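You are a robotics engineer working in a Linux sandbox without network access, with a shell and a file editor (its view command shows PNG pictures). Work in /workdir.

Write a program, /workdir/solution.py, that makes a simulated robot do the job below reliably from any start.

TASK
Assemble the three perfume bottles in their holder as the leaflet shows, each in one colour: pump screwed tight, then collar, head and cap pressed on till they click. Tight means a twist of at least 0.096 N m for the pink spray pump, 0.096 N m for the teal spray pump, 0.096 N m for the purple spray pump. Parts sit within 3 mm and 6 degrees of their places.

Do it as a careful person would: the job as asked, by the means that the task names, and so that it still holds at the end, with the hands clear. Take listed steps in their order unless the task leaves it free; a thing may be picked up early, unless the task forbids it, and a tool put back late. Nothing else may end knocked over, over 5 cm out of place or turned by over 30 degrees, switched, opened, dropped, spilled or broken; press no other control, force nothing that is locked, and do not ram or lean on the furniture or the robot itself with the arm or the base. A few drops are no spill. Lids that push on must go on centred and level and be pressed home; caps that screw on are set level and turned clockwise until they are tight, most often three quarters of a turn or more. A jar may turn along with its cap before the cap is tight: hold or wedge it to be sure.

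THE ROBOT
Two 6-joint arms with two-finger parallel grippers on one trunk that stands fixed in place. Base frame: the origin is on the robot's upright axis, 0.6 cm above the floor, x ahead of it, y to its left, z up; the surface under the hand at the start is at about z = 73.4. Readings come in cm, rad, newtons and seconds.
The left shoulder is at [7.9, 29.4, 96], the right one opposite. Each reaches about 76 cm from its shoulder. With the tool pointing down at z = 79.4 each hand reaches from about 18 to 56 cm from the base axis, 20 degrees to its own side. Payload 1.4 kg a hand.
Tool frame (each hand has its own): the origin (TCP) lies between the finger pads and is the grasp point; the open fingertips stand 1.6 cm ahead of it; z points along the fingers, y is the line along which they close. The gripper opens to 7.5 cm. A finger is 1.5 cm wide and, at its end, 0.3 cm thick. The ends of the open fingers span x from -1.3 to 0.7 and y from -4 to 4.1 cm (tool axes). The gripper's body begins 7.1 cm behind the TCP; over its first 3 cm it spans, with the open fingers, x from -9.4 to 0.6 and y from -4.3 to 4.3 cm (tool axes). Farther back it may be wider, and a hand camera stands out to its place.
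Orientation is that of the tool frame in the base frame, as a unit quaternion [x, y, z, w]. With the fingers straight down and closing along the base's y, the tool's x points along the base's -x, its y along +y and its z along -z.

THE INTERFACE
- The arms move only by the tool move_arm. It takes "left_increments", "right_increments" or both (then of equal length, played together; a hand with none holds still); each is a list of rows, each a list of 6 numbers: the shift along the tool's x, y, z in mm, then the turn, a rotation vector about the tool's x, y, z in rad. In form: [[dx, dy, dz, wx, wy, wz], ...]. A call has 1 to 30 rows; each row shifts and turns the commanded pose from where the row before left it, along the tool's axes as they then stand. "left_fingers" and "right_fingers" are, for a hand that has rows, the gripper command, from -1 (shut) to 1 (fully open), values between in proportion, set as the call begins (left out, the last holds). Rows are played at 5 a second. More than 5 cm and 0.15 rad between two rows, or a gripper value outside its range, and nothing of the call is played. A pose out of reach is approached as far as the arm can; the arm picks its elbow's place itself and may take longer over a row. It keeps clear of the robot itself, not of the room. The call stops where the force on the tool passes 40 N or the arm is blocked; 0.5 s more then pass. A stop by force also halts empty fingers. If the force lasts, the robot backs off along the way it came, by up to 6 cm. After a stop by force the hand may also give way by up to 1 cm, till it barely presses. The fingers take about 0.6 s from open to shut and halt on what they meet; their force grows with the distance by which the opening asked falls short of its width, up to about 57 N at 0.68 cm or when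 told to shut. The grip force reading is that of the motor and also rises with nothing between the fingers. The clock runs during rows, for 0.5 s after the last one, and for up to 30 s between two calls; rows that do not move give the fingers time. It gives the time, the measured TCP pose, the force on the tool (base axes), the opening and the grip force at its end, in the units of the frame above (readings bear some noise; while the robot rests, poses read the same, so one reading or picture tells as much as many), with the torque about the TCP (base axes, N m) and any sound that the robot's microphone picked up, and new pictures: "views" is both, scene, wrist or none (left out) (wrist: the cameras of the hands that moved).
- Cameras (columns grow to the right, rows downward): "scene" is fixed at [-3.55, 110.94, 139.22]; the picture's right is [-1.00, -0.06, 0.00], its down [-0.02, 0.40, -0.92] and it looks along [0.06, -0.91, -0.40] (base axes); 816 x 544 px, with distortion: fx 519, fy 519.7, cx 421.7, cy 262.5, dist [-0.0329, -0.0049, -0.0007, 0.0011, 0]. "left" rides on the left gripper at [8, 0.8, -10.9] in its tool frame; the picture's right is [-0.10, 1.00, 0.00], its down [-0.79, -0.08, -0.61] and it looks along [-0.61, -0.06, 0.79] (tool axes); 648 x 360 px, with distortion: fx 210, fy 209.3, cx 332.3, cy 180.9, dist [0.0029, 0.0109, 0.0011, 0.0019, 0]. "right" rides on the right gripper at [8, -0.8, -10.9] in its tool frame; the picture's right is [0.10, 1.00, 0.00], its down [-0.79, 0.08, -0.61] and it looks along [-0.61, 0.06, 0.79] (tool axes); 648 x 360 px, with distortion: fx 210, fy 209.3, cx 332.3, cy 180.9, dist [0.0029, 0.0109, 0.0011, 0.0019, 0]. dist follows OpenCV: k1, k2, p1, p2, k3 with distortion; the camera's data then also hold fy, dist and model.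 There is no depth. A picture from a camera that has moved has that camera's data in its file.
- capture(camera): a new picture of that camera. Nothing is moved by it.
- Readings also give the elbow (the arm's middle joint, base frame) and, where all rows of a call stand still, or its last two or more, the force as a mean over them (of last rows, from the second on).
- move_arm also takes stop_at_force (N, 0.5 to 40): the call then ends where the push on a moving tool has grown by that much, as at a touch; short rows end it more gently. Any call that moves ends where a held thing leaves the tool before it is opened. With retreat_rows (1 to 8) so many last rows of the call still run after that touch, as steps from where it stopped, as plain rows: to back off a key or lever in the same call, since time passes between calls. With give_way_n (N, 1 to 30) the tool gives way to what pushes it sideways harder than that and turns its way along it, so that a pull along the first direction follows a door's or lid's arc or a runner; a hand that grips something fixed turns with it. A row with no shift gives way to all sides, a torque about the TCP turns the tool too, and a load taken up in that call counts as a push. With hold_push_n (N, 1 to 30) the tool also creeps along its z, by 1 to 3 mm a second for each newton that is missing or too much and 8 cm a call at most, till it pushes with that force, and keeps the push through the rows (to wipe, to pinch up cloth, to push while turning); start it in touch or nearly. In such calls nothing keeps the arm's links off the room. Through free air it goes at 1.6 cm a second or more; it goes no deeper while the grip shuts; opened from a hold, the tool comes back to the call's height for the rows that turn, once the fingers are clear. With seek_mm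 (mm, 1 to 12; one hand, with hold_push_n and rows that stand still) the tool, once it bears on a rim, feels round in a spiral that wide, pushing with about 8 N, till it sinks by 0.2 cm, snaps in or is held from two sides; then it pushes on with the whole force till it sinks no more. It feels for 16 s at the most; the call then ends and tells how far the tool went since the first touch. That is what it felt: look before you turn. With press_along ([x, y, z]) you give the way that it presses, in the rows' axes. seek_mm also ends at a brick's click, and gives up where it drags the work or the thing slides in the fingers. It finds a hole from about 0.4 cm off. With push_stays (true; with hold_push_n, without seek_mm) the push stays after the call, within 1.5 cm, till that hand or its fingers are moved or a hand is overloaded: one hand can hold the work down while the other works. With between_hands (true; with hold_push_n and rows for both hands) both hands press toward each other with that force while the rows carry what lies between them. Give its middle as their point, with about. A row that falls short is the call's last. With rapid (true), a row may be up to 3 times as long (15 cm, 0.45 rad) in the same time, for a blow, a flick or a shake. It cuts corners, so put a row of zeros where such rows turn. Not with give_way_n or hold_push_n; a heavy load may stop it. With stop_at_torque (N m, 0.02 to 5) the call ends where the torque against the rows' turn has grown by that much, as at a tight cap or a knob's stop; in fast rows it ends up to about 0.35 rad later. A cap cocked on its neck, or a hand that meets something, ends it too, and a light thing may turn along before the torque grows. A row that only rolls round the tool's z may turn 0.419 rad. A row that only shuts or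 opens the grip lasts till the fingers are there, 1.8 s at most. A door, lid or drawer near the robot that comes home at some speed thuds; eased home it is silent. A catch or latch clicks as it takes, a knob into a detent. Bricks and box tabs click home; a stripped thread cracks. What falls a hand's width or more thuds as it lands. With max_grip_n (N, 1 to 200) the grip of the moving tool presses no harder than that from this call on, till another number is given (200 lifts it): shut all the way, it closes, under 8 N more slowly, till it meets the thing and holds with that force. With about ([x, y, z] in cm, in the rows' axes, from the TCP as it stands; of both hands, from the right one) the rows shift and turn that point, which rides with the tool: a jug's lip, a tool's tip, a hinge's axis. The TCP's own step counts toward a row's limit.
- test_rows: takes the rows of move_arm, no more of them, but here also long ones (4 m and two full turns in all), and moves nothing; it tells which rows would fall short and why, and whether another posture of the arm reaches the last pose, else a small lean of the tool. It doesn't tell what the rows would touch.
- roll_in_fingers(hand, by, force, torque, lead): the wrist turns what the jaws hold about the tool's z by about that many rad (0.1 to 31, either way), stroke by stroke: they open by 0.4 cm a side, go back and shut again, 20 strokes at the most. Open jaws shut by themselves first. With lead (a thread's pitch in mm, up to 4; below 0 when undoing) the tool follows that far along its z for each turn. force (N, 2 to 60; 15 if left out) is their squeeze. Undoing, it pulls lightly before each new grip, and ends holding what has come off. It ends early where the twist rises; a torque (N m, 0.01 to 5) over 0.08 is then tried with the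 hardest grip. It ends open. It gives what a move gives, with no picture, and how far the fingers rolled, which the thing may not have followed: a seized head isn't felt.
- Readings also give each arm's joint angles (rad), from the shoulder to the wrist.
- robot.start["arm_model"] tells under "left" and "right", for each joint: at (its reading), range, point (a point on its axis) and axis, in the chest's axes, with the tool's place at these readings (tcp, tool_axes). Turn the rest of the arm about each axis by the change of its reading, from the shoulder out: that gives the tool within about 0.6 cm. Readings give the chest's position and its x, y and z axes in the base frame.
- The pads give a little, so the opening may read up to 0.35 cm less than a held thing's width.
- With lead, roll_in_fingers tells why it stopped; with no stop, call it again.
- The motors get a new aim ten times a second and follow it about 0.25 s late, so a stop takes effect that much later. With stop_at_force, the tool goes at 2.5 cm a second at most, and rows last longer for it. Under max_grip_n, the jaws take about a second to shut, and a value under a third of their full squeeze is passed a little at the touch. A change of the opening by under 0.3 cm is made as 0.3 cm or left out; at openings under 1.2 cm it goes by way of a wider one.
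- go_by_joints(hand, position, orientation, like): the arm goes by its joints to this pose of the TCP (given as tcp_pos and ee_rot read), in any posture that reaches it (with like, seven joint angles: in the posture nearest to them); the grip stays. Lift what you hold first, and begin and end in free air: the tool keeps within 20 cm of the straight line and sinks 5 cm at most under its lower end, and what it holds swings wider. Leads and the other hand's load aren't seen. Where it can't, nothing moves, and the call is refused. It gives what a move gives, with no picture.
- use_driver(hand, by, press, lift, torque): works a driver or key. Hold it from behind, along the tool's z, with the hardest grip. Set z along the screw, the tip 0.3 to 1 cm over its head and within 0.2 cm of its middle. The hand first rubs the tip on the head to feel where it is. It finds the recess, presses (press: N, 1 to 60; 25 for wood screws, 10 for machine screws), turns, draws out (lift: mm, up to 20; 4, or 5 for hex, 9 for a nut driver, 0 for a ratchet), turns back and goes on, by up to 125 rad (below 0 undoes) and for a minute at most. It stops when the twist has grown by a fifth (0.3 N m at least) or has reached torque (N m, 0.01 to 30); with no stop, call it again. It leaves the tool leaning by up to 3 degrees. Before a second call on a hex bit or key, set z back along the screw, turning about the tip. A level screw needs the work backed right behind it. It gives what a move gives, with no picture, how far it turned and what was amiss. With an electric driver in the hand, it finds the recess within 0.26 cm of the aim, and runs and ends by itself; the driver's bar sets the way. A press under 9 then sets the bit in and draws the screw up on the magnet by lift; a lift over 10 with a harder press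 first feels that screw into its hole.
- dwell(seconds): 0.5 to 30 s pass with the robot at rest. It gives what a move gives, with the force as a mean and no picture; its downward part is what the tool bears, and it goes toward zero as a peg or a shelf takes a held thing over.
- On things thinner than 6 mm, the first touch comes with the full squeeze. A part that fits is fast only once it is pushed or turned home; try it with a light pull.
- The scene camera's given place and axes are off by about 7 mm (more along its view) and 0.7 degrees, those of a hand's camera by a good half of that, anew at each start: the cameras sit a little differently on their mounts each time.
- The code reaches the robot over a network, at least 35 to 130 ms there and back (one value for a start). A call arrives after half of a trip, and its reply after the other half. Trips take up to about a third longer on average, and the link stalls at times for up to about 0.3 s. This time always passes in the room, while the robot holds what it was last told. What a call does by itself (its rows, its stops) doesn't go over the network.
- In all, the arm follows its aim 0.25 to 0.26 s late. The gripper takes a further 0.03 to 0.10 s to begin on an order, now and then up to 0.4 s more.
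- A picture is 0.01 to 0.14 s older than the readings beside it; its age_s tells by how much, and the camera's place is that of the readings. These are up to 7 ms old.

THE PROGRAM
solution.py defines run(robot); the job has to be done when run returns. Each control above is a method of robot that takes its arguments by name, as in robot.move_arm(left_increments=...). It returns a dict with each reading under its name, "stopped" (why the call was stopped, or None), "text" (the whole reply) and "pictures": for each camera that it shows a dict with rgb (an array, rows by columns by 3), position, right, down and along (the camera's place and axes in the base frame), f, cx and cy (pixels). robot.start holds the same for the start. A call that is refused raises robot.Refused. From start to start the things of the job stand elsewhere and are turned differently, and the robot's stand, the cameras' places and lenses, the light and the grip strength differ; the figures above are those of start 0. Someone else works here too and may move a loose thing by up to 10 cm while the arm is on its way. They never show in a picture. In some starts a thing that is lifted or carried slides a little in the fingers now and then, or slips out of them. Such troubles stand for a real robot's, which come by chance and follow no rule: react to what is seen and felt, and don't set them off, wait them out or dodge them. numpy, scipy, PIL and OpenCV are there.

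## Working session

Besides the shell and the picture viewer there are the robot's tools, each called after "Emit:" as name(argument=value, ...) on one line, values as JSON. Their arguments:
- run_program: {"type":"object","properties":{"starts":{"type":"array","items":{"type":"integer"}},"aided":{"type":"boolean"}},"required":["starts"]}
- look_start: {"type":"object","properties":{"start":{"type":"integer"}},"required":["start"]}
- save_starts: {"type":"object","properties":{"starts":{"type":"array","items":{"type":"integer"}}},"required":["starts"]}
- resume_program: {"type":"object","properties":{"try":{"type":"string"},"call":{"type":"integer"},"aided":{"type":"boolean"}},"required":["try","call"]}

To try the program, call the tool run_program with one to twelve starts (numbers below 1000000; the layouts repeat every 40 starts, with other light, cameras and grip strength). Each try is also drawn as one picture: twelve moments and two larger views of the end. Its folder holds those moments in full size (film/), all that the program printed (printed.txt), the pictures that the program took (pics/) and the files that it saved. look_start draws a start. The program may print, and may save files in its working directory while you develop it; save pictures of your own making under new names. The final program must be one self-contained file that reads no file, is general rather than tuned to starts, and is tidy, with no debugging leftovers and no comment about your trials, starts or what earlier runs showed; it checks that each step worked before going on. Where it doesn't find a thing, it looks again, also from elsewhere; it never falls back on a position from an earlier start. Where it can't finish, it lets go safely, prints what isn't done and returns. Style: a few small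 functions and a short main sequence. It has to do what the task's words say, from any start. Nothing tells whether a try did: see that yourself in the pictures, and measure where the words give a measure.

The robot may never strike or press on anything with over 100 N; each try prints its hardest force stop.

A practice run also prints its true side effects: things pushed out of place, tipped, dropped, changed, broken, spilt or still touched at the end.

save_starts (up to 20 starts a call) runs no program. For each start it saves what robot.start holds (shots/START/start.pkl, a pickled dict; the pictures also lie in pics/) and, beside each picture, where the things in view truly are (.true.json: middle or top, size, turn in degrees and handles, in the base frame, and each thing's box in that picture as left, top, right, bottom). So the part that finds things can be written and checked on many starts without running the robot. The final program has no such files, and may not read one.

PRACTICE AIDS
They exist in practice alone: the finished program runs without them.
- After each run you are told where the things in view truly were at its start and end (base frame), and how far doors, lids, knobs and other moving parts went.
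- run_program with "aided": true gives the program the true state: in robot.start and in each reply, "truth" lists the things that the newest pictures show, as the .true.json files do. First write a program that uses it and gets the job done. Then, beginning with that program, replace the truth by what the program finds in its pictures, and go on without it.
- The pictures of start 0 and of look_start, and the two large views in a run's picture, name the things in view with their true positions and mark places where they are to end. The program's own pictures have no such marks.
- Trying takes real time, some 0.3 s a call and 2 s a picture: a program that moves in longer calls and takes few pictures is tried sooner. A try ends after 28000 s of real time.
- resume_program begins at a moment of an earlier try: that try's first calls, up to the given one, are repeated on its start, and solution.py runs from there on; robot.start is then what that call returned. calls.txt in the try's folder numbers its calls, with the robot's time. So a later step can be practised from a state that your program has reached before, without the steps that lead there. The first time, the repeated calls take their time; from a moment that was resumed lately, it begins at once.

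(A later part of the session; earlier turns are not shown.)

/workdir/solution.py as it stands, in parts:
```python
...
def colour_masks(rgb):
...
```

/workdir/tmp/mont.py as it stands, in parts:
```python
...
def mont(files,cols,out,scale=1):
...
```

```bash
cd /workdir; cat > tmp/lg.py <<'E'
import pickle,glob
def load(run):
    f=open(run+'/log.pkl','rb');L=[]
    while True:
        try:L.append(pickle.load(f))
        except Exception:return L
E
python3 - <<'E'
import sys;sys.path.insert(0,'tmp')
from lg import *;from mont import *
from solution import colour_masks
ims=[]
for s in(0,4,11):
    L=load(glob.glob(f'runs/006_start{s}')[0]);P=[p['rgb'] for n,k,o in L[1:] for p in o['pictures'].values()]
    for i in (4,15):
        m=colour_masks(P[i]);v=np.zeros_like(P[i])
        for k,c in dict(wooden=(20,70,120),pale=(0,220,220),white=(255,255,255),black=(70,70,70),pink=(150,100,255),purple=(255,0,130),teal=(180,180,0)).items():v[m[k]>0]=c
        ims+=[P[i][::-1,::-1,::-1],v[::-1,::-1]]
mont(ims,4,'tmp/a.png',.75)
E
```

```text
(no output)
```

View /workdir/tmp/a.png

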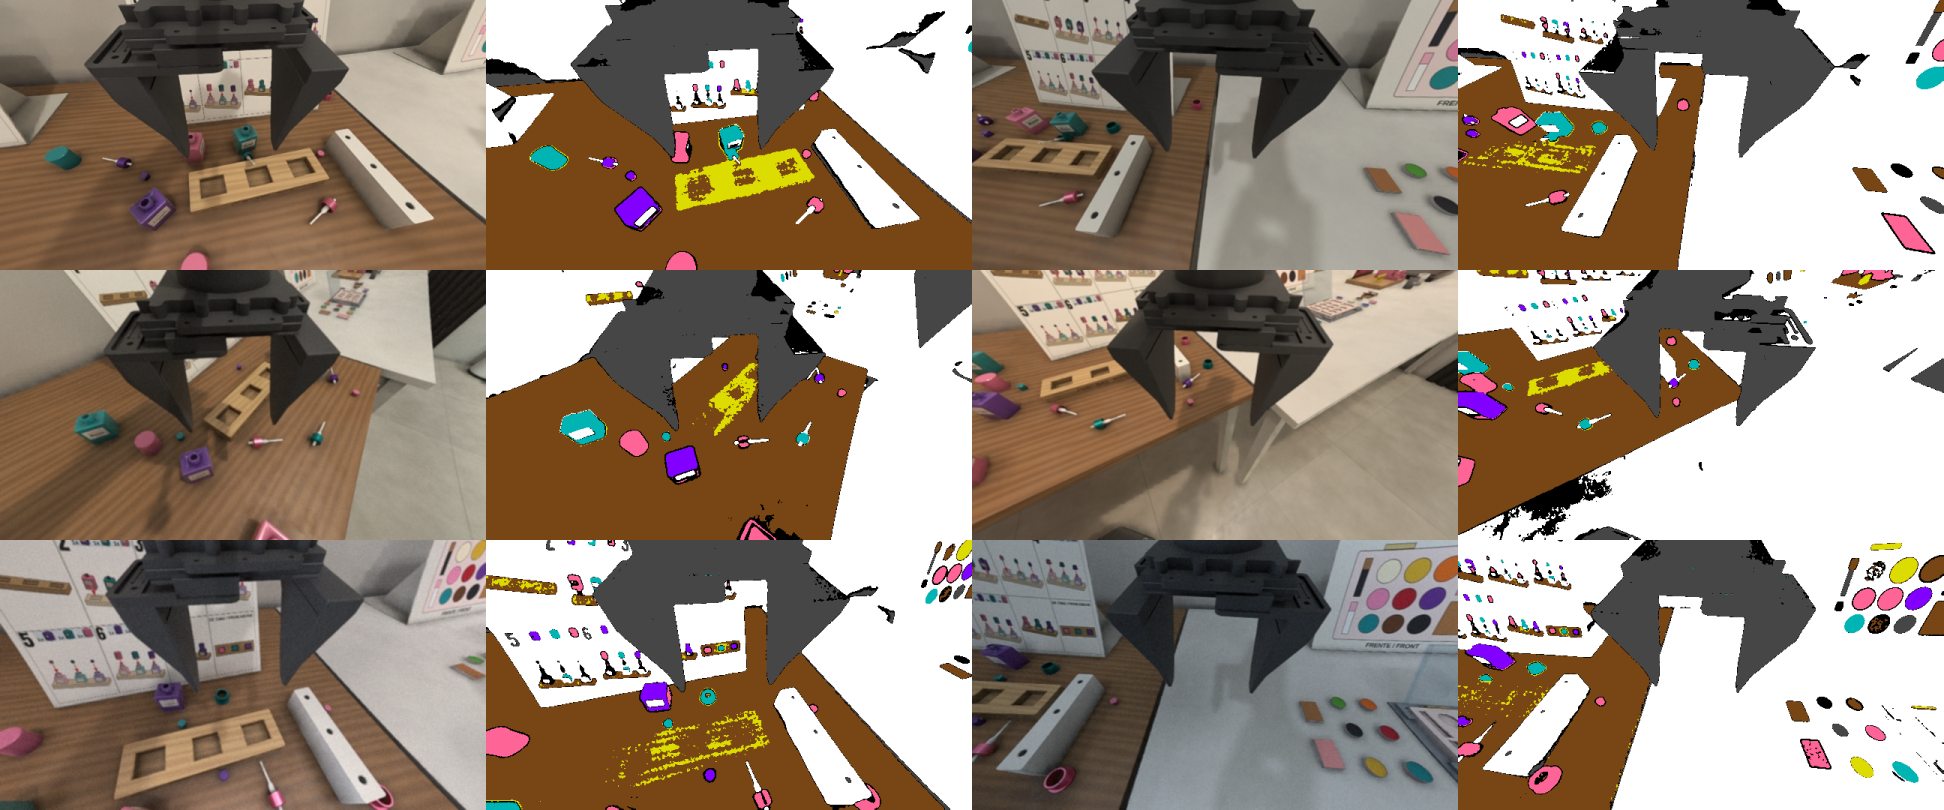

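```bash
cd /workdir && ls -la . src tmp && cat build.sh && cat src/a_geom.py src/b_things.py
```

```text
.:
total 80
drwxr-xr-x  9 agent agent  4096 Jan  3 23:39 .
drwxr-xr-x 22 root  root   4096 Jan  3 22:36 ..
drwxr-xr-x  2 agent agent  4096 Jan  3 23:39 __pycache__
-rwxr-xr-x  1 agent agent    98 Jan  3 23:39 build.sh
drwxr-xr-x  2 agent agent  4096 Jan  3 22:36 pics
drwxr-xr-x 10 agent agent  4096 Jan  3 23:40 runs
drwxr-xr-x 42 agent agent  4096 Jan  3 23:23 shots
-rw-r--r--  1 agent agent 39668 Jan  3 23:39 solution.py
drwxr-xr-x  2 agent agent  4096 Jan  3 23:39 src
drwxr-xr-x  3 agent agent  4096 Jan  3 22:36 start0
drwxr-xr-x  2 agent agent  4096 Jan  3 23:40 tmp

src:
total 68
drwxr-xr-x 2 agent agent  4096 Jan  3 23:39 .
drwxr-xr-x 9 agent agent  4096 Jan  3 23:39 ..
-rw-r--r-- 1 agent agent  5310 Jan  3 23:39 a_geom.py
-rw-r--r-- 1 agent agent  4627 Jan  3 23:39 b_things.py
-rw-r--r-- 1 agent agent 14712 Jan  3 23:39 c_vision.py
-rw-r--r-- 1 agent agent  5174 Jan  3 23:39 d_world.py
-rw-r--r-- 1 agent agent   756 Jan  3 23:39 dev_log.py
-rw-r--r-- 1 agent agent  8525 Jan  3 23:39 e_arm.py
-rw-r--r-- 1 agent agent   564 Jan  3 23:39 x_survey.py

tmp:
total 4444
drwxr-xr-x 2 agent agent    4096 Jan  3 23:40 .
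drwxr-xr-x 9 agent agent    4096 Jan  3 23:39 ..
-rw-r--r-- 1 agent agent 1369912 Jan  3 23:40 a.png
-rw-r--r-- 1 agent agent 1397026 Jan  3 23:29 b.png
-rw-r--r-- 1 agent agent    9815 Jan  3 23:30 ba.py
-rw-r--r-- 1 agent agent     633 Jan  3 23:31 ba2.py
-rw-r--r-- 1 agent agent     537 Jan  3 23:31 ba3.py
-rw-r--r-- 1 agent agent    1424 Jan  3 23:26 base0.py
-rw-r--r-- 1 agent agent    1363 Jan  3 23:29 col.py
-rw-r--r-- 1 agent agent    1643 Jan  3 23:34 dims.py
-rw-r--r-- 1 agent agent    1901 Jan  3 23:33 fing.py
-rw-r--r-- 1 agent agent    1976 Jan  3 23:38 fing2.py
-rw-r--r-- 1 agent agent    2506 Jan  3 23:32 kin.py
-rw-r--r-- 1 agent agent     158 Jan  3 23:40 lg.py
-rw-r--r-- 1 agent agent     622 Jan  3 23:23 mont.py
-rw-r--r-- 1 agent agent  368691 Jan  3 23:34 p.png
-rw-r--r-- 1 agent agent    2427 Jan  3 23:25 pnp0.py
-rw-r--r-- 1 agent agent  384081 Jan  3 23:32 poses26.pkl
-rw-r--r-- 1 agent agent  385312 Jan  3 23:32 poses29.pkl
-rw-r--r-- 1 agent agent  560024 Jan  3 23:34 s.png
-rw-r--r-- 1 agent agent     669 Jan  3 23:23 tr.py
#!/bin/bash
cd /workdir; cat src/[a-m]_*.py "$@" > solution.py; python3 -m py_compile solution.py
"""Assemble three perfume bottles in their holder: bottle, pump, collar, head and cap.

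Lengths are in cm. The world frame is the base frame shifted so that the table top is z = 0.
A Kalman filter fits the outlines of all things to the hand cameras' pictures and, with them,
the errors of both arms. Grasps and paths are planned against that model of the room.
"""
import itertools

import cv2
import numpy as np
from scipy.spatial.transform import Rotation

# ---------------------------------------------------------------- geometry

X, Y, Z = np.eye(3)
DOWN = np.diag([-1.0, 1.0, -1.0])
norm = np.linalg.norm
inv = np.linalg.inv


def rot(vector):
    return Rotation.from_rotvec(vector).as_matrix()


def rotvec(matrix):
    return Rotation.from_matrix(matrix).as_rotvec()


def pose(position=(0, 0, 0), axes=np.eye(3)):
    result = np.zeros(np.broadcast_shapes(np.shape(position)[:-1], axes.shape[:-2]) + (4, 4))
    result[..., :3, :3], result[..., :3, 3], result[..., 3, 3] = axes, position, 1
    return result


def apply(frame, points):
    offset = frame[:3, 3] if frame.ndim == 2 else frame[:, None, :3, 3]
    return points @ np.swapaxes(frame[..., :3, :3], -1, -2) + offset


def local(frame, points):
    return (points - frame[:3, 3]) @ frame[:3, :3]


def shifted(frames, shift):
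    return pose(shift) @ frames


def nudge(frame, twist):
    """Shift a frame and turn it about its own origin, both in the outer axes."""
    return pose(frame[:3, 3] + twist[:3], rot(twist[3:]) @ frame[:3, :3])


def gap(start, end):
    """The twist that nudges start to end."""
    return np.r_[end[:3, 3] - start[:3, 3], rotvec(end[:3, :3] @ start[:3, :3].T)]


def lever(offset):
    """Matrix that carries a twist over to a point at the given offset."""
    result = np.eye(6)
    result[:3, 3:] = np.cross(np.eye(3), offset).T
    return result


def unit(vectors):
    return vectors / (norm(vectors, axis=-1, keepdims=True) + 1e-12)


def heading(vector):
    return np.arctan2(vector[1], vector[0])


def wrap(angle):
    return (angle + np.pi) % (2 * np.pi) - np.pi


def tool_axes(yaw, tilt=0.0):
    """Tool axes with level jaws: fingers down, leaned forward by tilt, then turned by yaw."""
    return rot(np.multiply.outer(yaw, Z)) @ rot(np.multiply.outer(tilt, -Y)) @ DOWN


def box_distance(points, half):
    excess = np.abs(points) - half
    return norm(np.maximum(excess, 0), axis=-1) + np.minimum(excess.max(-1), 0)


# ---------------------------------------------------------------- kinematics

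SHOULDERS = {"left": np.array([6.0, 30.0, 96.0]), "right": np.array([6.0, -30.0, 96.0])}
LINKS = np.array([[0, 0, 0], [2.0, 0, 0], [0, 0, 26.4], [24.5, 0, 6.0], [7.4, 0, 0], [0, 0, 0]])
JOINT_AXES = np.array([Z, Y, Y, Y, Z, X])
TOOL = pose([16.63, 0, -4.4], rot(Y * np.pi / 2))
LOWEST = np.array([-2.5, -1.53, -1.25, -1.535, -1.535, -2.059])
HIGHEST = np.array([2.5, 2.05, 1.48, 1.535, 1.535, 2.059])


def link_frames(joints):
    """The frames of the six joints and of the tool, from the shoulder."""
    frames = [np.eye(4)]
    for link, axis, angle in zip(LINKS, JOINT_AXES, np.transpose(joints)):
        frames.append(frames[-1] @ pose(link, rot(np.multiply.outer(angle, axis))))
    return np.array(frames[1:] + [frames[-1] @ TOOL])


def joint_twists(joints):
    """The tool's twist for a unit turn of each joint, as columns."""
    frames = link_frames(joints)
    axes = np.einsum("nij,nj->ni", frames[:6, :3, :3], JOINT_AXES)
    return np.c_[np.cross(axes, frames[6, :3, 3] - frames[:6, :3, 3]), axes].T


def weight_torques(joints):
    """Rough torques (N m) that the arm's own weight puts on its joints."""
    frames = link_frames(joints)
    centres = np.vstack([frames[2:5, :3, 3], apply(frames[6], np.array([-4.4, 0, -9.0]))])
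    weights = np.outer([1.0, 0.8, 0.5, 0.7], -0.098 * Z)
    return np.array([np.cross(centres - frame[:3, 3], weights)[max(j - 1, 0) if j < 5 else 3:].sum(0)
                     @ frame[:3, :3] @ JOINT_AXES[j] for j, frame in enumerate(frames[:6])])


def solve_joints(tools):
    """Joint angles for tool poses given from the shoulder, and their room to the limits."""
    side, along = tools[..., :3, 0], tools[..., :3, 2]
    wrist = tools[..., :3, 3] - TOOL[0, 3] * along + TOOL[2, 3] * side
    swing = np.arctan2(wrist[..., 1], wrist[..., 0])
    out = np.stack([np.cos(swing), np.sin(swing), 0 * swing], -1)
    across = np.cross(Z, out)
    pitch = np.arctan2(-along[..., 2], (along * out).sum(-1))
    veer = np.arcsin(np.clip((along * across).sum(-1), -1, 1))
    hinge = np.sin(pitch)[..., None] * out + np.cos(pitch)[..., None] * Z
    roll = np.arctan2((tools[..., :3, 1] * hinge).sum(-1), -(side * hinge).sum(-1))
    reach = (wrist * out).sum(-1) - LINKS[1, 0] - LINKS[4, 0] * np.cos(pitch)
    rise = wrist[..., 2] + LINKS[4, 0] * np.sin(pitch)
    upper, fore = norm(LINKS[2]), norm(LINKS[3])
    bend = np.arccos(np.clip((reach ** 2 + rise ** 2 - upper ** 2 - fore ** 2) / (2 * upper * fore), -1, 1))
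    shoulder = np.arctan2(reach, rise) - np.arctan2(fore * np.sin(bend), upper + fore * np.cos(bend))
    elbow = bend - np.arctan2(LINKS[3, 0], LINKS[3, 2])
    joints = np.stack([swing, shoulder, elbow, pitch - shoulder - elbow, veer, roll], -1)
    return joints, np.minimum(joints - LOWEST, HIGHEST - joints).min(-1)


# ---------------------------------------------------------------- things

COLOURS = ("pink", "teal", "purple")  # from left to right, as on the leaflet
KINDS = ("bottle", "pump", "collar", "head", "cap")  # in the leaflet's order
POCKET_HALF, POCKET_STEP, POCKET_FLOOR, HOLDER_TOP = np.array([1.82, 2.21]), 8.5, 0.5, 2.12
CORNERS = np.array([[1, 1], [-1, 1], [-1, -1], [1, -1]])


class Prism:
    """An upright prism on a rounded rectangle; given one half width only, a cylinder."""

    def __init__(self, bottom, top, half_x, half_y=None, radius=None, bevel=0.05):
        self.bottom, self.top, self.radius = bottom, top, radius or half_x
        self.half = np.array([half_x, half_y or half_x])
        angles = (np.arange(32) + 0.5) * np.pi / 16
        circle = np.c_[np.cos(angles), np.sin(angles)]
        rings = [(bottom, 0), (top - bevel, 0), (top - 0.3 * bevel, 0.3 * bevel), (top, 0.9 * bevel)]
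        self.corners = np.vstack([np.c_[np.sign(circle) * (self.half - self.radius) + circle * (self.radius - inset),
                                        np.full(32, height)] for height, inset in rings])

    def distance(self, points):
        aside = box_distance(points[..., :2], self.half - self.radius) - self.radius
        above = np.maximum(self.bottom - points[..., 2], points[..., 2] - self.top)
        return np.hypot(np.maximum(aside, 0), np.maximum(above, 0)) + np.minimum(np.maximum(aside, above), 0)


SHAPES = {
    "bottle": [Prism(0, 5.2, 2.08, 1.68, 0.25, 0.2), Prism(5.2, 6.2, 0.76)],
    "pump": [Prism(0, 1.55, 1.04)],
    "collar": [Prism(0, 0.35, 1.65), Prism(0, 1.68, 1.33)],
    "head": [Prism(0, 1.3, 0.69)],
    "cap": [Prism(0, 3.6, 1.63, bevel=0.08)],
    "holder": [Prism(0, HOLDER_TOP, 3.5, 12.5, 0.05)],
    "block": [Prism(0, 5.1, 8.5, 1.6, 0.2, 0.1)],
    "leaflet": [Prism(0, 30.0, 0.3, 21.0, 0.1)],
}
PUMP_RODS = [Prism(-4.27, -1.45, 0.15), Prism(-1.0, 0, 0.36), Prism(1.55, 2.45, 0.2)]  # tube, body, stem
HOLDER_RIMS = [np.c_[CORNERS * half + [0, offset], np.full(4, HOLDER_TOP)] for half, offset in
               [(SHAPES["holder"][0].half, 0)] + [(POCKET_HALF, k * POCKET_STEP) for k in (-1, 0, 1)]]


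class Thing:
    """A part or a fixture. While an arm holds it, its place is kept in that hand's frame."""

    def __init__(self, kind, colour, place):
        self.kind, self.colour, self.place = kind, colour, place
        self.prisms = list(SHAPES[kind])
        self.rods = PUMP_RODS if kind == "pump" else []
        self.arm = None

    def __str__(self):
        return f"{self.colour} {self.kind}"

    @property
    def frame(self):
        return self.arm.hand @ self.place if self.arm else self.place

    @property
    def middle(self):
        return apply(self.frame, Z * self.prisms[-1].top / 2)

    @property
    def skin(self):
        """A few points of the surface, in the thing's own frame."""
        return np.vstack([prism.corners[1::5] for prism in self.prisms] + [rod.corners[::24] for rod in self.rods])

    def distance(self, points):
        points = local(self.frame, points)
        return np.min([prism.distance(points) for prism in self.prisms + self.rods], axis=0)


# ---------------------------------------------------------------- the hand's shape

FULL_OPENING = 7.5
PAD = np.array([0, 0, 0.8])  # the middle of the fingertip pads, in the hand's frame
OPEN_TIP = np.array([0.6, 3.88, 1.42])  # the corner of an open finger that its camera sees topmost
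# Sections of a finger: z, least x, greatest x and thickness.
FINGER = np.array([[1.55, -0.6, 0.55, 0.25], [0.2, -1.6, 0.7, 0.45], [-1.8, -2.9, 0.7, 0.9],
                   [-3.9, -4.4, 0.7, 1.7], [-5.4, -9.4, 0.7, 2.35], [-7.0, -9.4, 0.7, 2.35]])
# Balls round the gripper's body, the camera's rod and the camera: centre and radius.
BODY = np.array([[x, y, -8.5, 2.0] for x in (-1.2, -4.4, -7.6) for y in (-3.2, 0, 3.2)]
                + [[-4.4, 0, z, 3.3] for z in (-12, -15, -18)]
                + [[x, 0, -12, 1.3] for x in (1, 3.5, 6)] + [[8.8, 0, -12, 2.2]])


def finger_corners(opening, sections=FINGER):
    """Corners of both fingers, by finger, section and corner."""
    return np.array([[[[x, side * (opening / 2 + y), z] for x in (least, (least + most) / 2, most) for y in (0, thick)]
                      for z, least, most, thick in sections] for side in (-1, 1)])


def hand_balls(opening):
    """The hand as balls (centre and radius) in its own frame."""
    sections = np.vstack([FINGER, (FINGER[1:4] + FINGER[:3]) / 2])
    points = finger_corners(opening, sections).reshape(-1, 3)
    return np.vstack([np.c_[points, np.zeros(len(points))], BODY])
```

```bash
cd /workdir && cat src/c_vision.py src/d_world.py
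```

```text
# ---------------------------------------------------------------- pictures

GREY_PATCH = np.s_[305:345, 230:400]  # the gripper's body, which gives the white balance


def sample(image, pixels):
    pixels = pixels.astype(np.float32)
    flat = pixels[None] if pixels.ndim == 2 else pixels
    values = cv2.remap(image, flat[..., 0], flat[..., 1], cv2.INTER_LINEAR, borderMode=cv2.BORDER_REPLICATE)
    return (values[0] if pixels.ndim == 2 else values).astype(np.float32) / 255


def colour_masks(rgb):
    logs = np.log(cv2.GaussianBlur(rgb.astype(np.float32), (0, 0), 0.7) + 6)
    logs -= logs[GREY_PATCH].mean((0, 1))
    red, light, blue = logs[..., 0] - logs[..., 1], logs[..., 1], logs[..., 2] - logs[..., 1]
    neutral = np.hypot(red, blue) < 0.16
    masks = {"pink": (red > 0.36) & (blue > -0.04) & (blue < 0.75 * red),
             "purple": (blue > 0.2) & (red > 0.1) & (blue > 0.9 * red),
             "teal": (red < -0.17) & (blue > 0.6 * red - 0.1),
             "wooden": (blue < -0.15) & (red > 0.03) & (red < 0.1 - 1.1 * blue),
             "pale": (blue < -0.2) & (red > 0) & (red < -0.62 * blue),
             "white": neutral & (light > 0.55),
             "black": neutral & (light < 0.4)}
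    return {name: mask.astype(np.uint8) * 255 for name, mask in masks.items()}


class Picture:
    """A hand camera's picture with the state in which the arm took it."""

    def __init__(self, data, arm):
        self.arm, self.posture, self.opening = arm, arm.posture, arm.opening
        self.rgb = np.ascontiguousarray(data["rgb"], np.uint8)
        self.size = np.array(self.rgb.shape[1::-1])
        self.focal = np.array([data["f"], data.get("fy", data["f"])])
        self.centre = np.array([data["cx"], data["cy"]])
        self.distortion = np.array(data.get("dist", np.zeros(5)))
        self.masks = colour_masks(self.rgb)
        self.free = self.beside_gripper()

    @property
    def camera(self):
        return self.arm.true_hand(self.posture) @ self.arm.mount

    def project(self, points):
        """Pixels of points that are given in the camera's frame."""
        x, y = np.moveaxis(points[..., :2] / np.maximum(points[..., 2:], 0.1), -1, 0)
        k1, k2, p1, p2 = self.distortion[:4]
        square = np.minimum(x * x + y * y, 4)
        radial = 1 + k1 * square + k2 * square ** 2 + 2 * np.clip(p1 * y + p2 * x, -0.01, 0.01)
        return np.stack([x * radial + p2 * square, y * radial + p1 * square], -1) * self.focal + self.centre

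    def ray(self, pixel):
        ray = np.r_[(pixel - self.centre) / self.focal, 1]
        return ray + np.r_[(pixel - self.project(ray)) / self.focal, 0]

    def point_at(self, pixel, height):
        camera = self.camera
        ray = camera[:3, :3] @ self.ray(pixel)
        return camera[:3, 3] + ray * (height - camera[2, 3]) / min(ray[2], -0.01)

    def beside_gripper(self):
        """Mask of what neither the picture's border nor the hand itself hides."""
        hidden = np.full(self.rgb.shape[:2], 255, np.uint8)
        hidden[1:-1, 1:-1] = 0
        solids = [finger[k:k + 2].reshape(-1, 3) for finger in finger_corners(self.opening) for k in range(5)]
        solids.append(np.array(list(itertools.product((0.7, -4), (-5.5, 5.5), (-6.0, -13)))))
        for solid in solids:
            pixels = self.project(local(self.arm.mount, solid))
            cv2.fillConvexPoly(hidden, cv2.convexHull(np.round(pixels).astype(np.int32)), 255)
        return 255 - cv2.dilate(hidden, np.ones((7, 7)))


def fingertip_pixels(pictures):
    """The open fingertips, which stay sharp in the mean of pictures from different places."""
    mean = np.mean([picture.rgb[..., 0] for picture in pictures], axis=0, dtype=np.float32)
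    tips = []
    for side in (-1, 1):
        guess = pictures[0].project(local(pictures[0].arm.mount, OPEN_TIP * [1, side, 1]))
        left, top = np.round(guess).astype(int) - 35
        window = cv2.resize(mean[top:top + 70, left:left + 70], None, fx=4, fy=4, interpolation=cv2.INTER_CUBIC)
        dark = np.percentile(window[-40:], 8)
        mask = window < dark + 0.4 * (np.percentile(window, 60) - dark)
        labels = cv2.connectedComponents(mask.astype(np.uint8))[1]
        rows, columns = np.nonzero(labels == np.bincount(labels[-1], labels[-1] > 0).argmax())
        corner = np.array([columns[rows < rows.min() + 8].mean(), rows.min()])
        tips.append((corner + 0.5) / 4 - 0.5 + [left, top])
    return tips


# ---------------------------------------------------------------- outlines

class Outline:
    """Points on the outline that a thing should show in a picture."""

    def __init__(self, thing, picture, camera):
        self.thing, self.picture, self.camera = thing, picture, camera
        self.view = inv(camera) @ thing.frame
        self.range = norm(thing.middle - camera[:3, 3])
        solids = HOLDER_RIMS if thing.kind == "holder" else [prism.corners for prism in thing.prisms]
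        solids = [apply(self.view, solid) for solid in solids]
        self.hulls, self.points, self.normals = [], np.zeros((0, 3)), np.zeros((0, 2))
        pixels = picture.project(np.vstack(solids))
        self.low, self.high = pixels.min(0) - 3, pixels.max(0) + 3
        if (self.high > 0).all() and (self.low < picture.size).all():
            self.trace(solids)
        self.whole = max(len(self.points), 1)

    def trace(self, solids):
        owners = []
        for index, solid in enumerate(solids):
            if self.thing.kind == "holder":
                solid = np.vstack([np.linspace(a, b, 12) for a, b in zip(solid, np.roll(solid, 1, 0))])
                solid = solid[solid[:, 2] > 0.4 * norm(solid[:, :2], axis=1)]
            if len(solid) < 14 or solid[:, 2].min() < 1:
                continue
            flat = (solid[:, :2] / solid[:, 2:]).astype(np.float32)
            start = solid[cv2.convexHull(flat, returnPoints=False).ravel()]
            corners = self.picture.project(start)
            sides = np.roll(corners, -1, 0) - corners
            normals = unit(sides[:, ::-1] * [1, -1])
            ends = np.cumsum(norm(sides, axis=1))
            steps = np.arange(0.01, ends[-1] - 0.01, max(1.5, ends[-1] / 90))
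            side = np.searchsorted(ends, steps)
            rest = ((ends[side] - steps) / norm(sides[side], axis=1))[:, None]
            is_pocket = self.thing.kind == "holder" and index > 0
            self.points = np.vstack([self.points, start[side] * rest + np.roll(start, -1, 0)[side] * (1 - rest)])
            self.normals = np.vstack([self.normals, normals[side] * (-1 if is_pocket else 1)])
            owners += [len(self.hulls)] * len(side)
            real = norm(sides, axis=1) > 1e-3
            self.hulls.append((normals[real], (normals * corners).sum(1)[real]))
        if self.thing.kind != "holder" and len(self.hulls) > 1:
            outside = self.outside(self.pixels)
            outside[owners, np.arange(len(owners))] = np.inf
            self.keep(outside.min(0) > 1)

    @property
    def pixels(self):
        return self.picture.project(self.points)

    def outside(self, pixels):
        """How far pixels lie outside each of the thing's convex pieces."""
        return np.array([(pixels @ normals.T - offsets).max(1) for normals, offsets in self.hulls])

    def keep(self, chosen):
        self.points, self.normals = self.points[chosen], self.normals[chosen]

    def in_sight(self, points, others):
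        """Which of the points no other thing hides or blends with."""
        if not len(points):
            return np.zeros(0, bool)
        pixels, eye = self.picture.project(points), self.camera[:3, 3]
        clear = sample(self.picture.free, pixels) > 0.9
        for other in others:
            if other.thing is self.thing or (other.low > pixels.max(0)).any() or (other.high < pixels.min(0)).any():
                continue
            if other.thing.kind not in KINDS:
                clear &= ~blocks_sight(other.thing, apply(self.camera, points), eye)
            elif other.hulls and (other.range < self.range or other.thing.colour == self.thing.colour
                                  or self.thing.kind not in KINDS):
                clear &= other.outside(pixels).min(0) > 2
        return clear

    def contrast(self, reach):
        """The best share of the outline that has the thing's colour inside only, and its shift."""
        mask = self.picture.masks["pale" if self.thing.kind == "holder" else self.thing.colour]
        every = len(self.points) // 50 + 1
        pixels, normals = self.pixels[::every], self.normals[::every]
        steps = np.linspace(-reach, reach, 2 * int(min(reach, 12)) + 1)
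        shifts = np.stack(np.meshgrid(steps, steps), -1).reshape(-1, 1, 2)
        scores = (sample(mask, pixels - 1.5 * normals + shifts) - sample(mask, pixels + 1.5 * normals + shifts)).mean(1)
        best = np.argmax(scores - 0.15 * norm(shifts[:, 0], axis=1) / (reach + 1))
        return scores[best], shifts[best, 0]

    def edge_offsets(self, shift, reach):
        """How far out the picture's edge lies from each point, and where there is one."""
        pixels, rgb = self.pixels, self.picture.rgb

        def across(image, offsets, steps):
            return sample(image, pixels[:, None] + (offsets[:, None] + steps)[..., None] * self.normals[:, None])

        offsets, steps = self.normals @ shift, np.arange(-reach, reach + 0.1, 0.5)
        if self.thing.kind == "holder":
            inner, outer = (np.log(across(rgb, offsets + d, steps)[..., 1] + 0.03) for d in (-0.7, 0.7))
            strength = (inner - outer) * across(self.picture.masks["wooden"], offsets - 2, steps) / 0.07
        else:
            mask = self.picture.masks[self.thing.colour]
            strength = sum(across(mask, offsets - d, steps) - across(mask, offsets + d, steps)
                           for d in (0.5, 1.5, 2.5)) / 2.2
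        offsets = offsets + steps[(strength * (1 - 0.03 * np.abs(steps))).argmax(1)]
        for _ in range(2):
            profile = across(rgb, offsets, np.arange(-2, 2.1, 0.5)) ** 1.8
            inner, outer = profile[:, :2].mean(1), profile[:, -2:].mean(1)
            weights, shade = inner - outer, unit(inner + outer)
            if self.thing.kind in KINDS:
                weights = weights - 0.8 * shade * (weights * shade).sum(1, keepdims=True)
            share = np.einsum("nkc,nc->nk", profile - outer[:, None], weights)
            share /= ((inner - outer) * weights).sum(1, keepdims=True) + 1e-9
            offsets = offsets + 0.5 * np.clip(share[:, 1:-1], -0.2, 1.2).sum(1) - 1.75
        return offsets, strength.max(1) > 1

    def rod_offsets(self, others, shift, reach):
        """Points on the middle line of a pump's white rods, their normals and offsets."""
        spots = np.array([[height, rod.radius] for rod in self.thing.rods
                          for height in np.arange(rod.bottom + 0.25, rod.top - 0.15, 0.15)])
        points = apply(self.view, np.outer(spots[:, 0], Z))
        pixels = self.picture.project(points)
        widths = np.maximum(spots[:, 1] * self.picture.focal[0] / np.maximum(points[:, 2], 1), 1)
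        normals = unit((self.picture.project(points + 0.01 * self.view[:3, 2]) - pixels)[:, ::-1] * [1, -1])
        steps = (normals @ shift)[:, None] + np.arange(-reach, reach + 0.1, 0.125)

        def blue(offsets):
            places = pixels[:, None] + (steps + offsets[:, None])[..., None] * normals[:, None]
            return sample(self.picture.rgb, places).min(-1)

        rises = [blue(side * (widths - 0.8)) - blue(side * (widths + 0.8)) for side in (-1, 1)]
        best = np.arange(len(points)), cv2.blur(rises[0] + rises[1], (7, 1)).argmax(1)
        found = np.minimum(*rises)[best] > 0.02 + 0.1 * blue(0 * widths)[best]
        found &= self.in_sight(points, others) & (self.outside(pixels).min(0) > 2)
        return points[found], normals[found], steps[best][found]

    def slopes(self, points, normals):
        """Change of the points' offsets with a twist of the thing, in world axes."""
        depth = points[:, 2:]
        push = np.c_[normals, -(normals * points[:, :2] / depth).sum(1)] * self.picture.focal[0] / depth
        axes = self.camera[:3, :3]
        return np.c_[push @ axes.T, np.cross(points - self.view[:3, 3], push) @ axes.T]


def blocks_sight(fixture, points, eye):
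    """Which points lie behind a box-shaped fixture; the holder's pockets are open."""
    prism, points, eye = fixture.prisms[0], local(fixture.frame, points), local(fixture.frame, eye)
    rays = eye - points + 1e-9
    crossings = [(np.r_[side * (prism.half + 0.15), height] - points) / rays
                 for side, height in ((-1, prism.bottom - 1), (1, prism.top + 0.15))]
    enters, leaves = np.minimum(*crossings).max(1), np.maximum(*crossings).min(1)
    hidden = (enters < leaves) & (leaves > 0) & (enters < 1)
    if fixture.kind == "holder":
        for pocket in np.outer((-1, 0, 1), [0, POCKET_STEP]):
            ends = points[:, :2], (points + leaves[:, None] * rays)[:, :2]
            hidden &= np.max([box_distance(end - pocket, POCKET_HALF) for end in ends], axis=0) > 0
    return hidden


class Match:
    """The edges found along an outline, as normal equations for the thing's twist."""

    def __init__(self, outline, others, search, reach):
        self.thing = outline.thing
        shift = outline.contrast(search)[1] if search > reach else np.zeros(2)
        offsets, found = outline.edge_offsets(shift, reach)
        self.share = np.mean(found & (np.abs(offsets) < 1))
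        self.found = found.mean() > (0.2 if self.thing.kind not in KINDS else 0.4) and found.sum() >= 8
        expected = (outline.normals @ shift)[found]
        slopes, offsets = outline.slopes(outline.points[found], outline.normals[found]), offsets[found]
        slopes = np.c_[slopes, outline.normals[found], np.ones(len(offsets))]
        if self.thing.rods:
            points, normals, more = outline.rod_offsets(others, shift, max(reach, min(search, 8)))
            slopes = np.vstack([slopes, np.c_[outline.slopes(points, normals), normals, np.zeros(len(more))]])
            offsets, expected = np.r_[offsets, more], np.r_[expected, normals @ shift]
        weights = 1 / (1 + ((offsets - expected) / (0.3 * reach)) ** 2) ** 2 / (0.25 * reach) ** 2
        # The last three unknowns let a whole outline shift and swell a little, and are eliminated.
        matrix = slopes.T @ (slopes * weights[:, None]) + np.diag([0] * 6 + [100, 100, 25])
        vector = slopes.T @ (weights * offsets)
        carry = matrix[:6, 6:] @ inv(matrix[6:, 6:])
        self.matrix, self.vector = matrix[:6, :6] - carry @ matrix[6:, :6], vector[:6] - carry @ vector[6:]


# ---------------------------------------------------------------- the model of the room

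STANDING = np.array([1, 1, 0.01, 0.002, 0.002, 0.2])  # doubt about a thing that stands on the table
LYING = np.array([1, 1, 0.5, 0.15, 0.15, 0.15])
BEAM_MIDDLE, BEAM_HALF = np.array([2.0, 0, 12.3]), np.array([12.0, 41.0, 3.5])  # carries the shoulders


class World:
    """All things and both arms' errors, with one joint covariance."""

    def __init__(self, robot):
        self.covariance = np.zeros((0, 0))
        self.slots = {}
        self.things = {}
        self.pictures = []
        self.arms = [Arm(robot, side, self) for side in SHOULDERS]

    def doubt(self, owner, deviations, anew=False):
        """Add to the uncertainty of an arm or a thing, or set it anew."""
        if owner not in self.slots:
            self.slots[owner] = len(self.covariance) + np.arange(len(deviations))
            self.covariance = np.pad(self.covariance, (0, len(deviations)))
        slot = self.slots[owner]
        if anew:
            self.fade(slot, 0)
        self.covariance[slot, slot] += np.square(deviations)

    def fade(self, slot, factor):
        self.covariance[slot] *= factor
        self.covariance[:, slot] *= factor

    def add(self, thing, deviations):
        self.things[thing.colour, thing.kind] = thing
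        self.doubt(str(thing), deviations, anew=True)

    def hand_slopes(self, arm, posture, point):
        """Twist of a point that rides with the hand, by all unknowns."""
        slopes = np.zeros((6, len(self.covariance)))
        slopes[:, self.slots[arm]] = lever(point - arm.true_hand(posture)[:3, 3]) @ arm.error_slopes(posture)
        return slopes

    def thing_slopes(self, thing):
        slopes, axes = np.zeros((6, len(self.covariance))), np.eye(3)
        if thing.arm:
            slopes, axes = self.hand_slopes(thing.arm, thing.arm.posture, thing.frame[:3, 3]), thing.arm.hand[:3, :3]
        slopes[:, self.slots[str(thing)]] = np.kron(np.eye(2), axes)
        return slopes

    def outlines(self, picture):
        camera = picture.camera
        return [Outline(thing, picture, camera) for thing in self.things.values()]

    def matches(self, picture, covariance, widest, reach):
        """Each visible thing's match, with the slopes of its twist against the camera."""
        outlines = self.outlines(picture)
        camera_slopes = self.hand_slopes(picture.arm, picture.posture, np.zeros(3))
        for outline in outlines:
            outline.keep(outline.in_sight(outline.points, outlines))
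            if len(outline.points) >= 10 and outline.thing.kind != "leaflet":
                slopes = self.thing_slopes(outline.thing) - lever(outline.thing.frame[:3, 3]) @ camera_slopes
                moves = outline.slopes(outline.points, outline.normals)
                spread = np.sqrt(np.max((moves @ (slopes @ covariance @ slopes.T) * moves).sum(1)) + 1e-6)
                yield Match(outline, outlines, min(3 * spread, widest), reach), slopes

    def observe(self, picture):
        """Correct the model by a picture. Gives, for things in view, the share of outline that fits."""
        size = len(self.covariance)
        change, covariance, matches = np.zeros(size), self.covariance, []
        for widest, reach in ((24, 4), (12, 4), (0, 3), (0, 2), (0, 2)):
            matches = list(self.matches(picture, covariance, widest, reach))
            matrix, vector = np.zeros((size, size)), np.zeros(size)
            for match, slopes in matches:
                if match.found and (reach > 2 or match.share > 0.3):
                    matrix += slopes.T @ match.matrix @ slopes
                    vector += slopes.T @ match.vector
            covariance = np.linalg.solve(np.eye(size) + self.covariance @ matrix, self.covariance)
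            step = covariance @ (vector + matrix @ change) - change
            change += step
            for arm in self.arms:
                arm.correct(step[self.slots[arm]])
            for thing in self.things.values():
                thing.place = nudge(thing.place, step[self.slots[str(thing)]])
        self.covariance = (covariance + covariance.T) / 2
        return {match.thing: match.share for match, _ in matches}

    def clearance(self, balls, skip=(), table=True):
        """Least distance of each set of balls (centre and radius) from the room and the things in it."""
        points, radii = balls[..., :3], balls[..., 3]
        room = (box_distance(points - BEAM_MIDDLE, BEAM_HALF) - radii).min(-1) - 0.8
        if table:
            room = np.minimum(room, (points[..., 2] - radii).min(-1))
        for thing in self.things.values():
            if thing not in skip and not thing.arm:
                size = 20 if thing.kind == "holder" or thing.kind == "block" else 30 if thing.kind == "leaflet" else 8
                near = np.square(points - thing.middle).sum(-1) < np.square(size + radii)
                distances = np.full(radii.shape, np.inf)
                distances[near] = thing.distance(points[near]) - radii[near]
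                room = np.minimum(room, distances.min(-1) - (0.7 if thing.kind == "leaflet" else 0))
        return room
```

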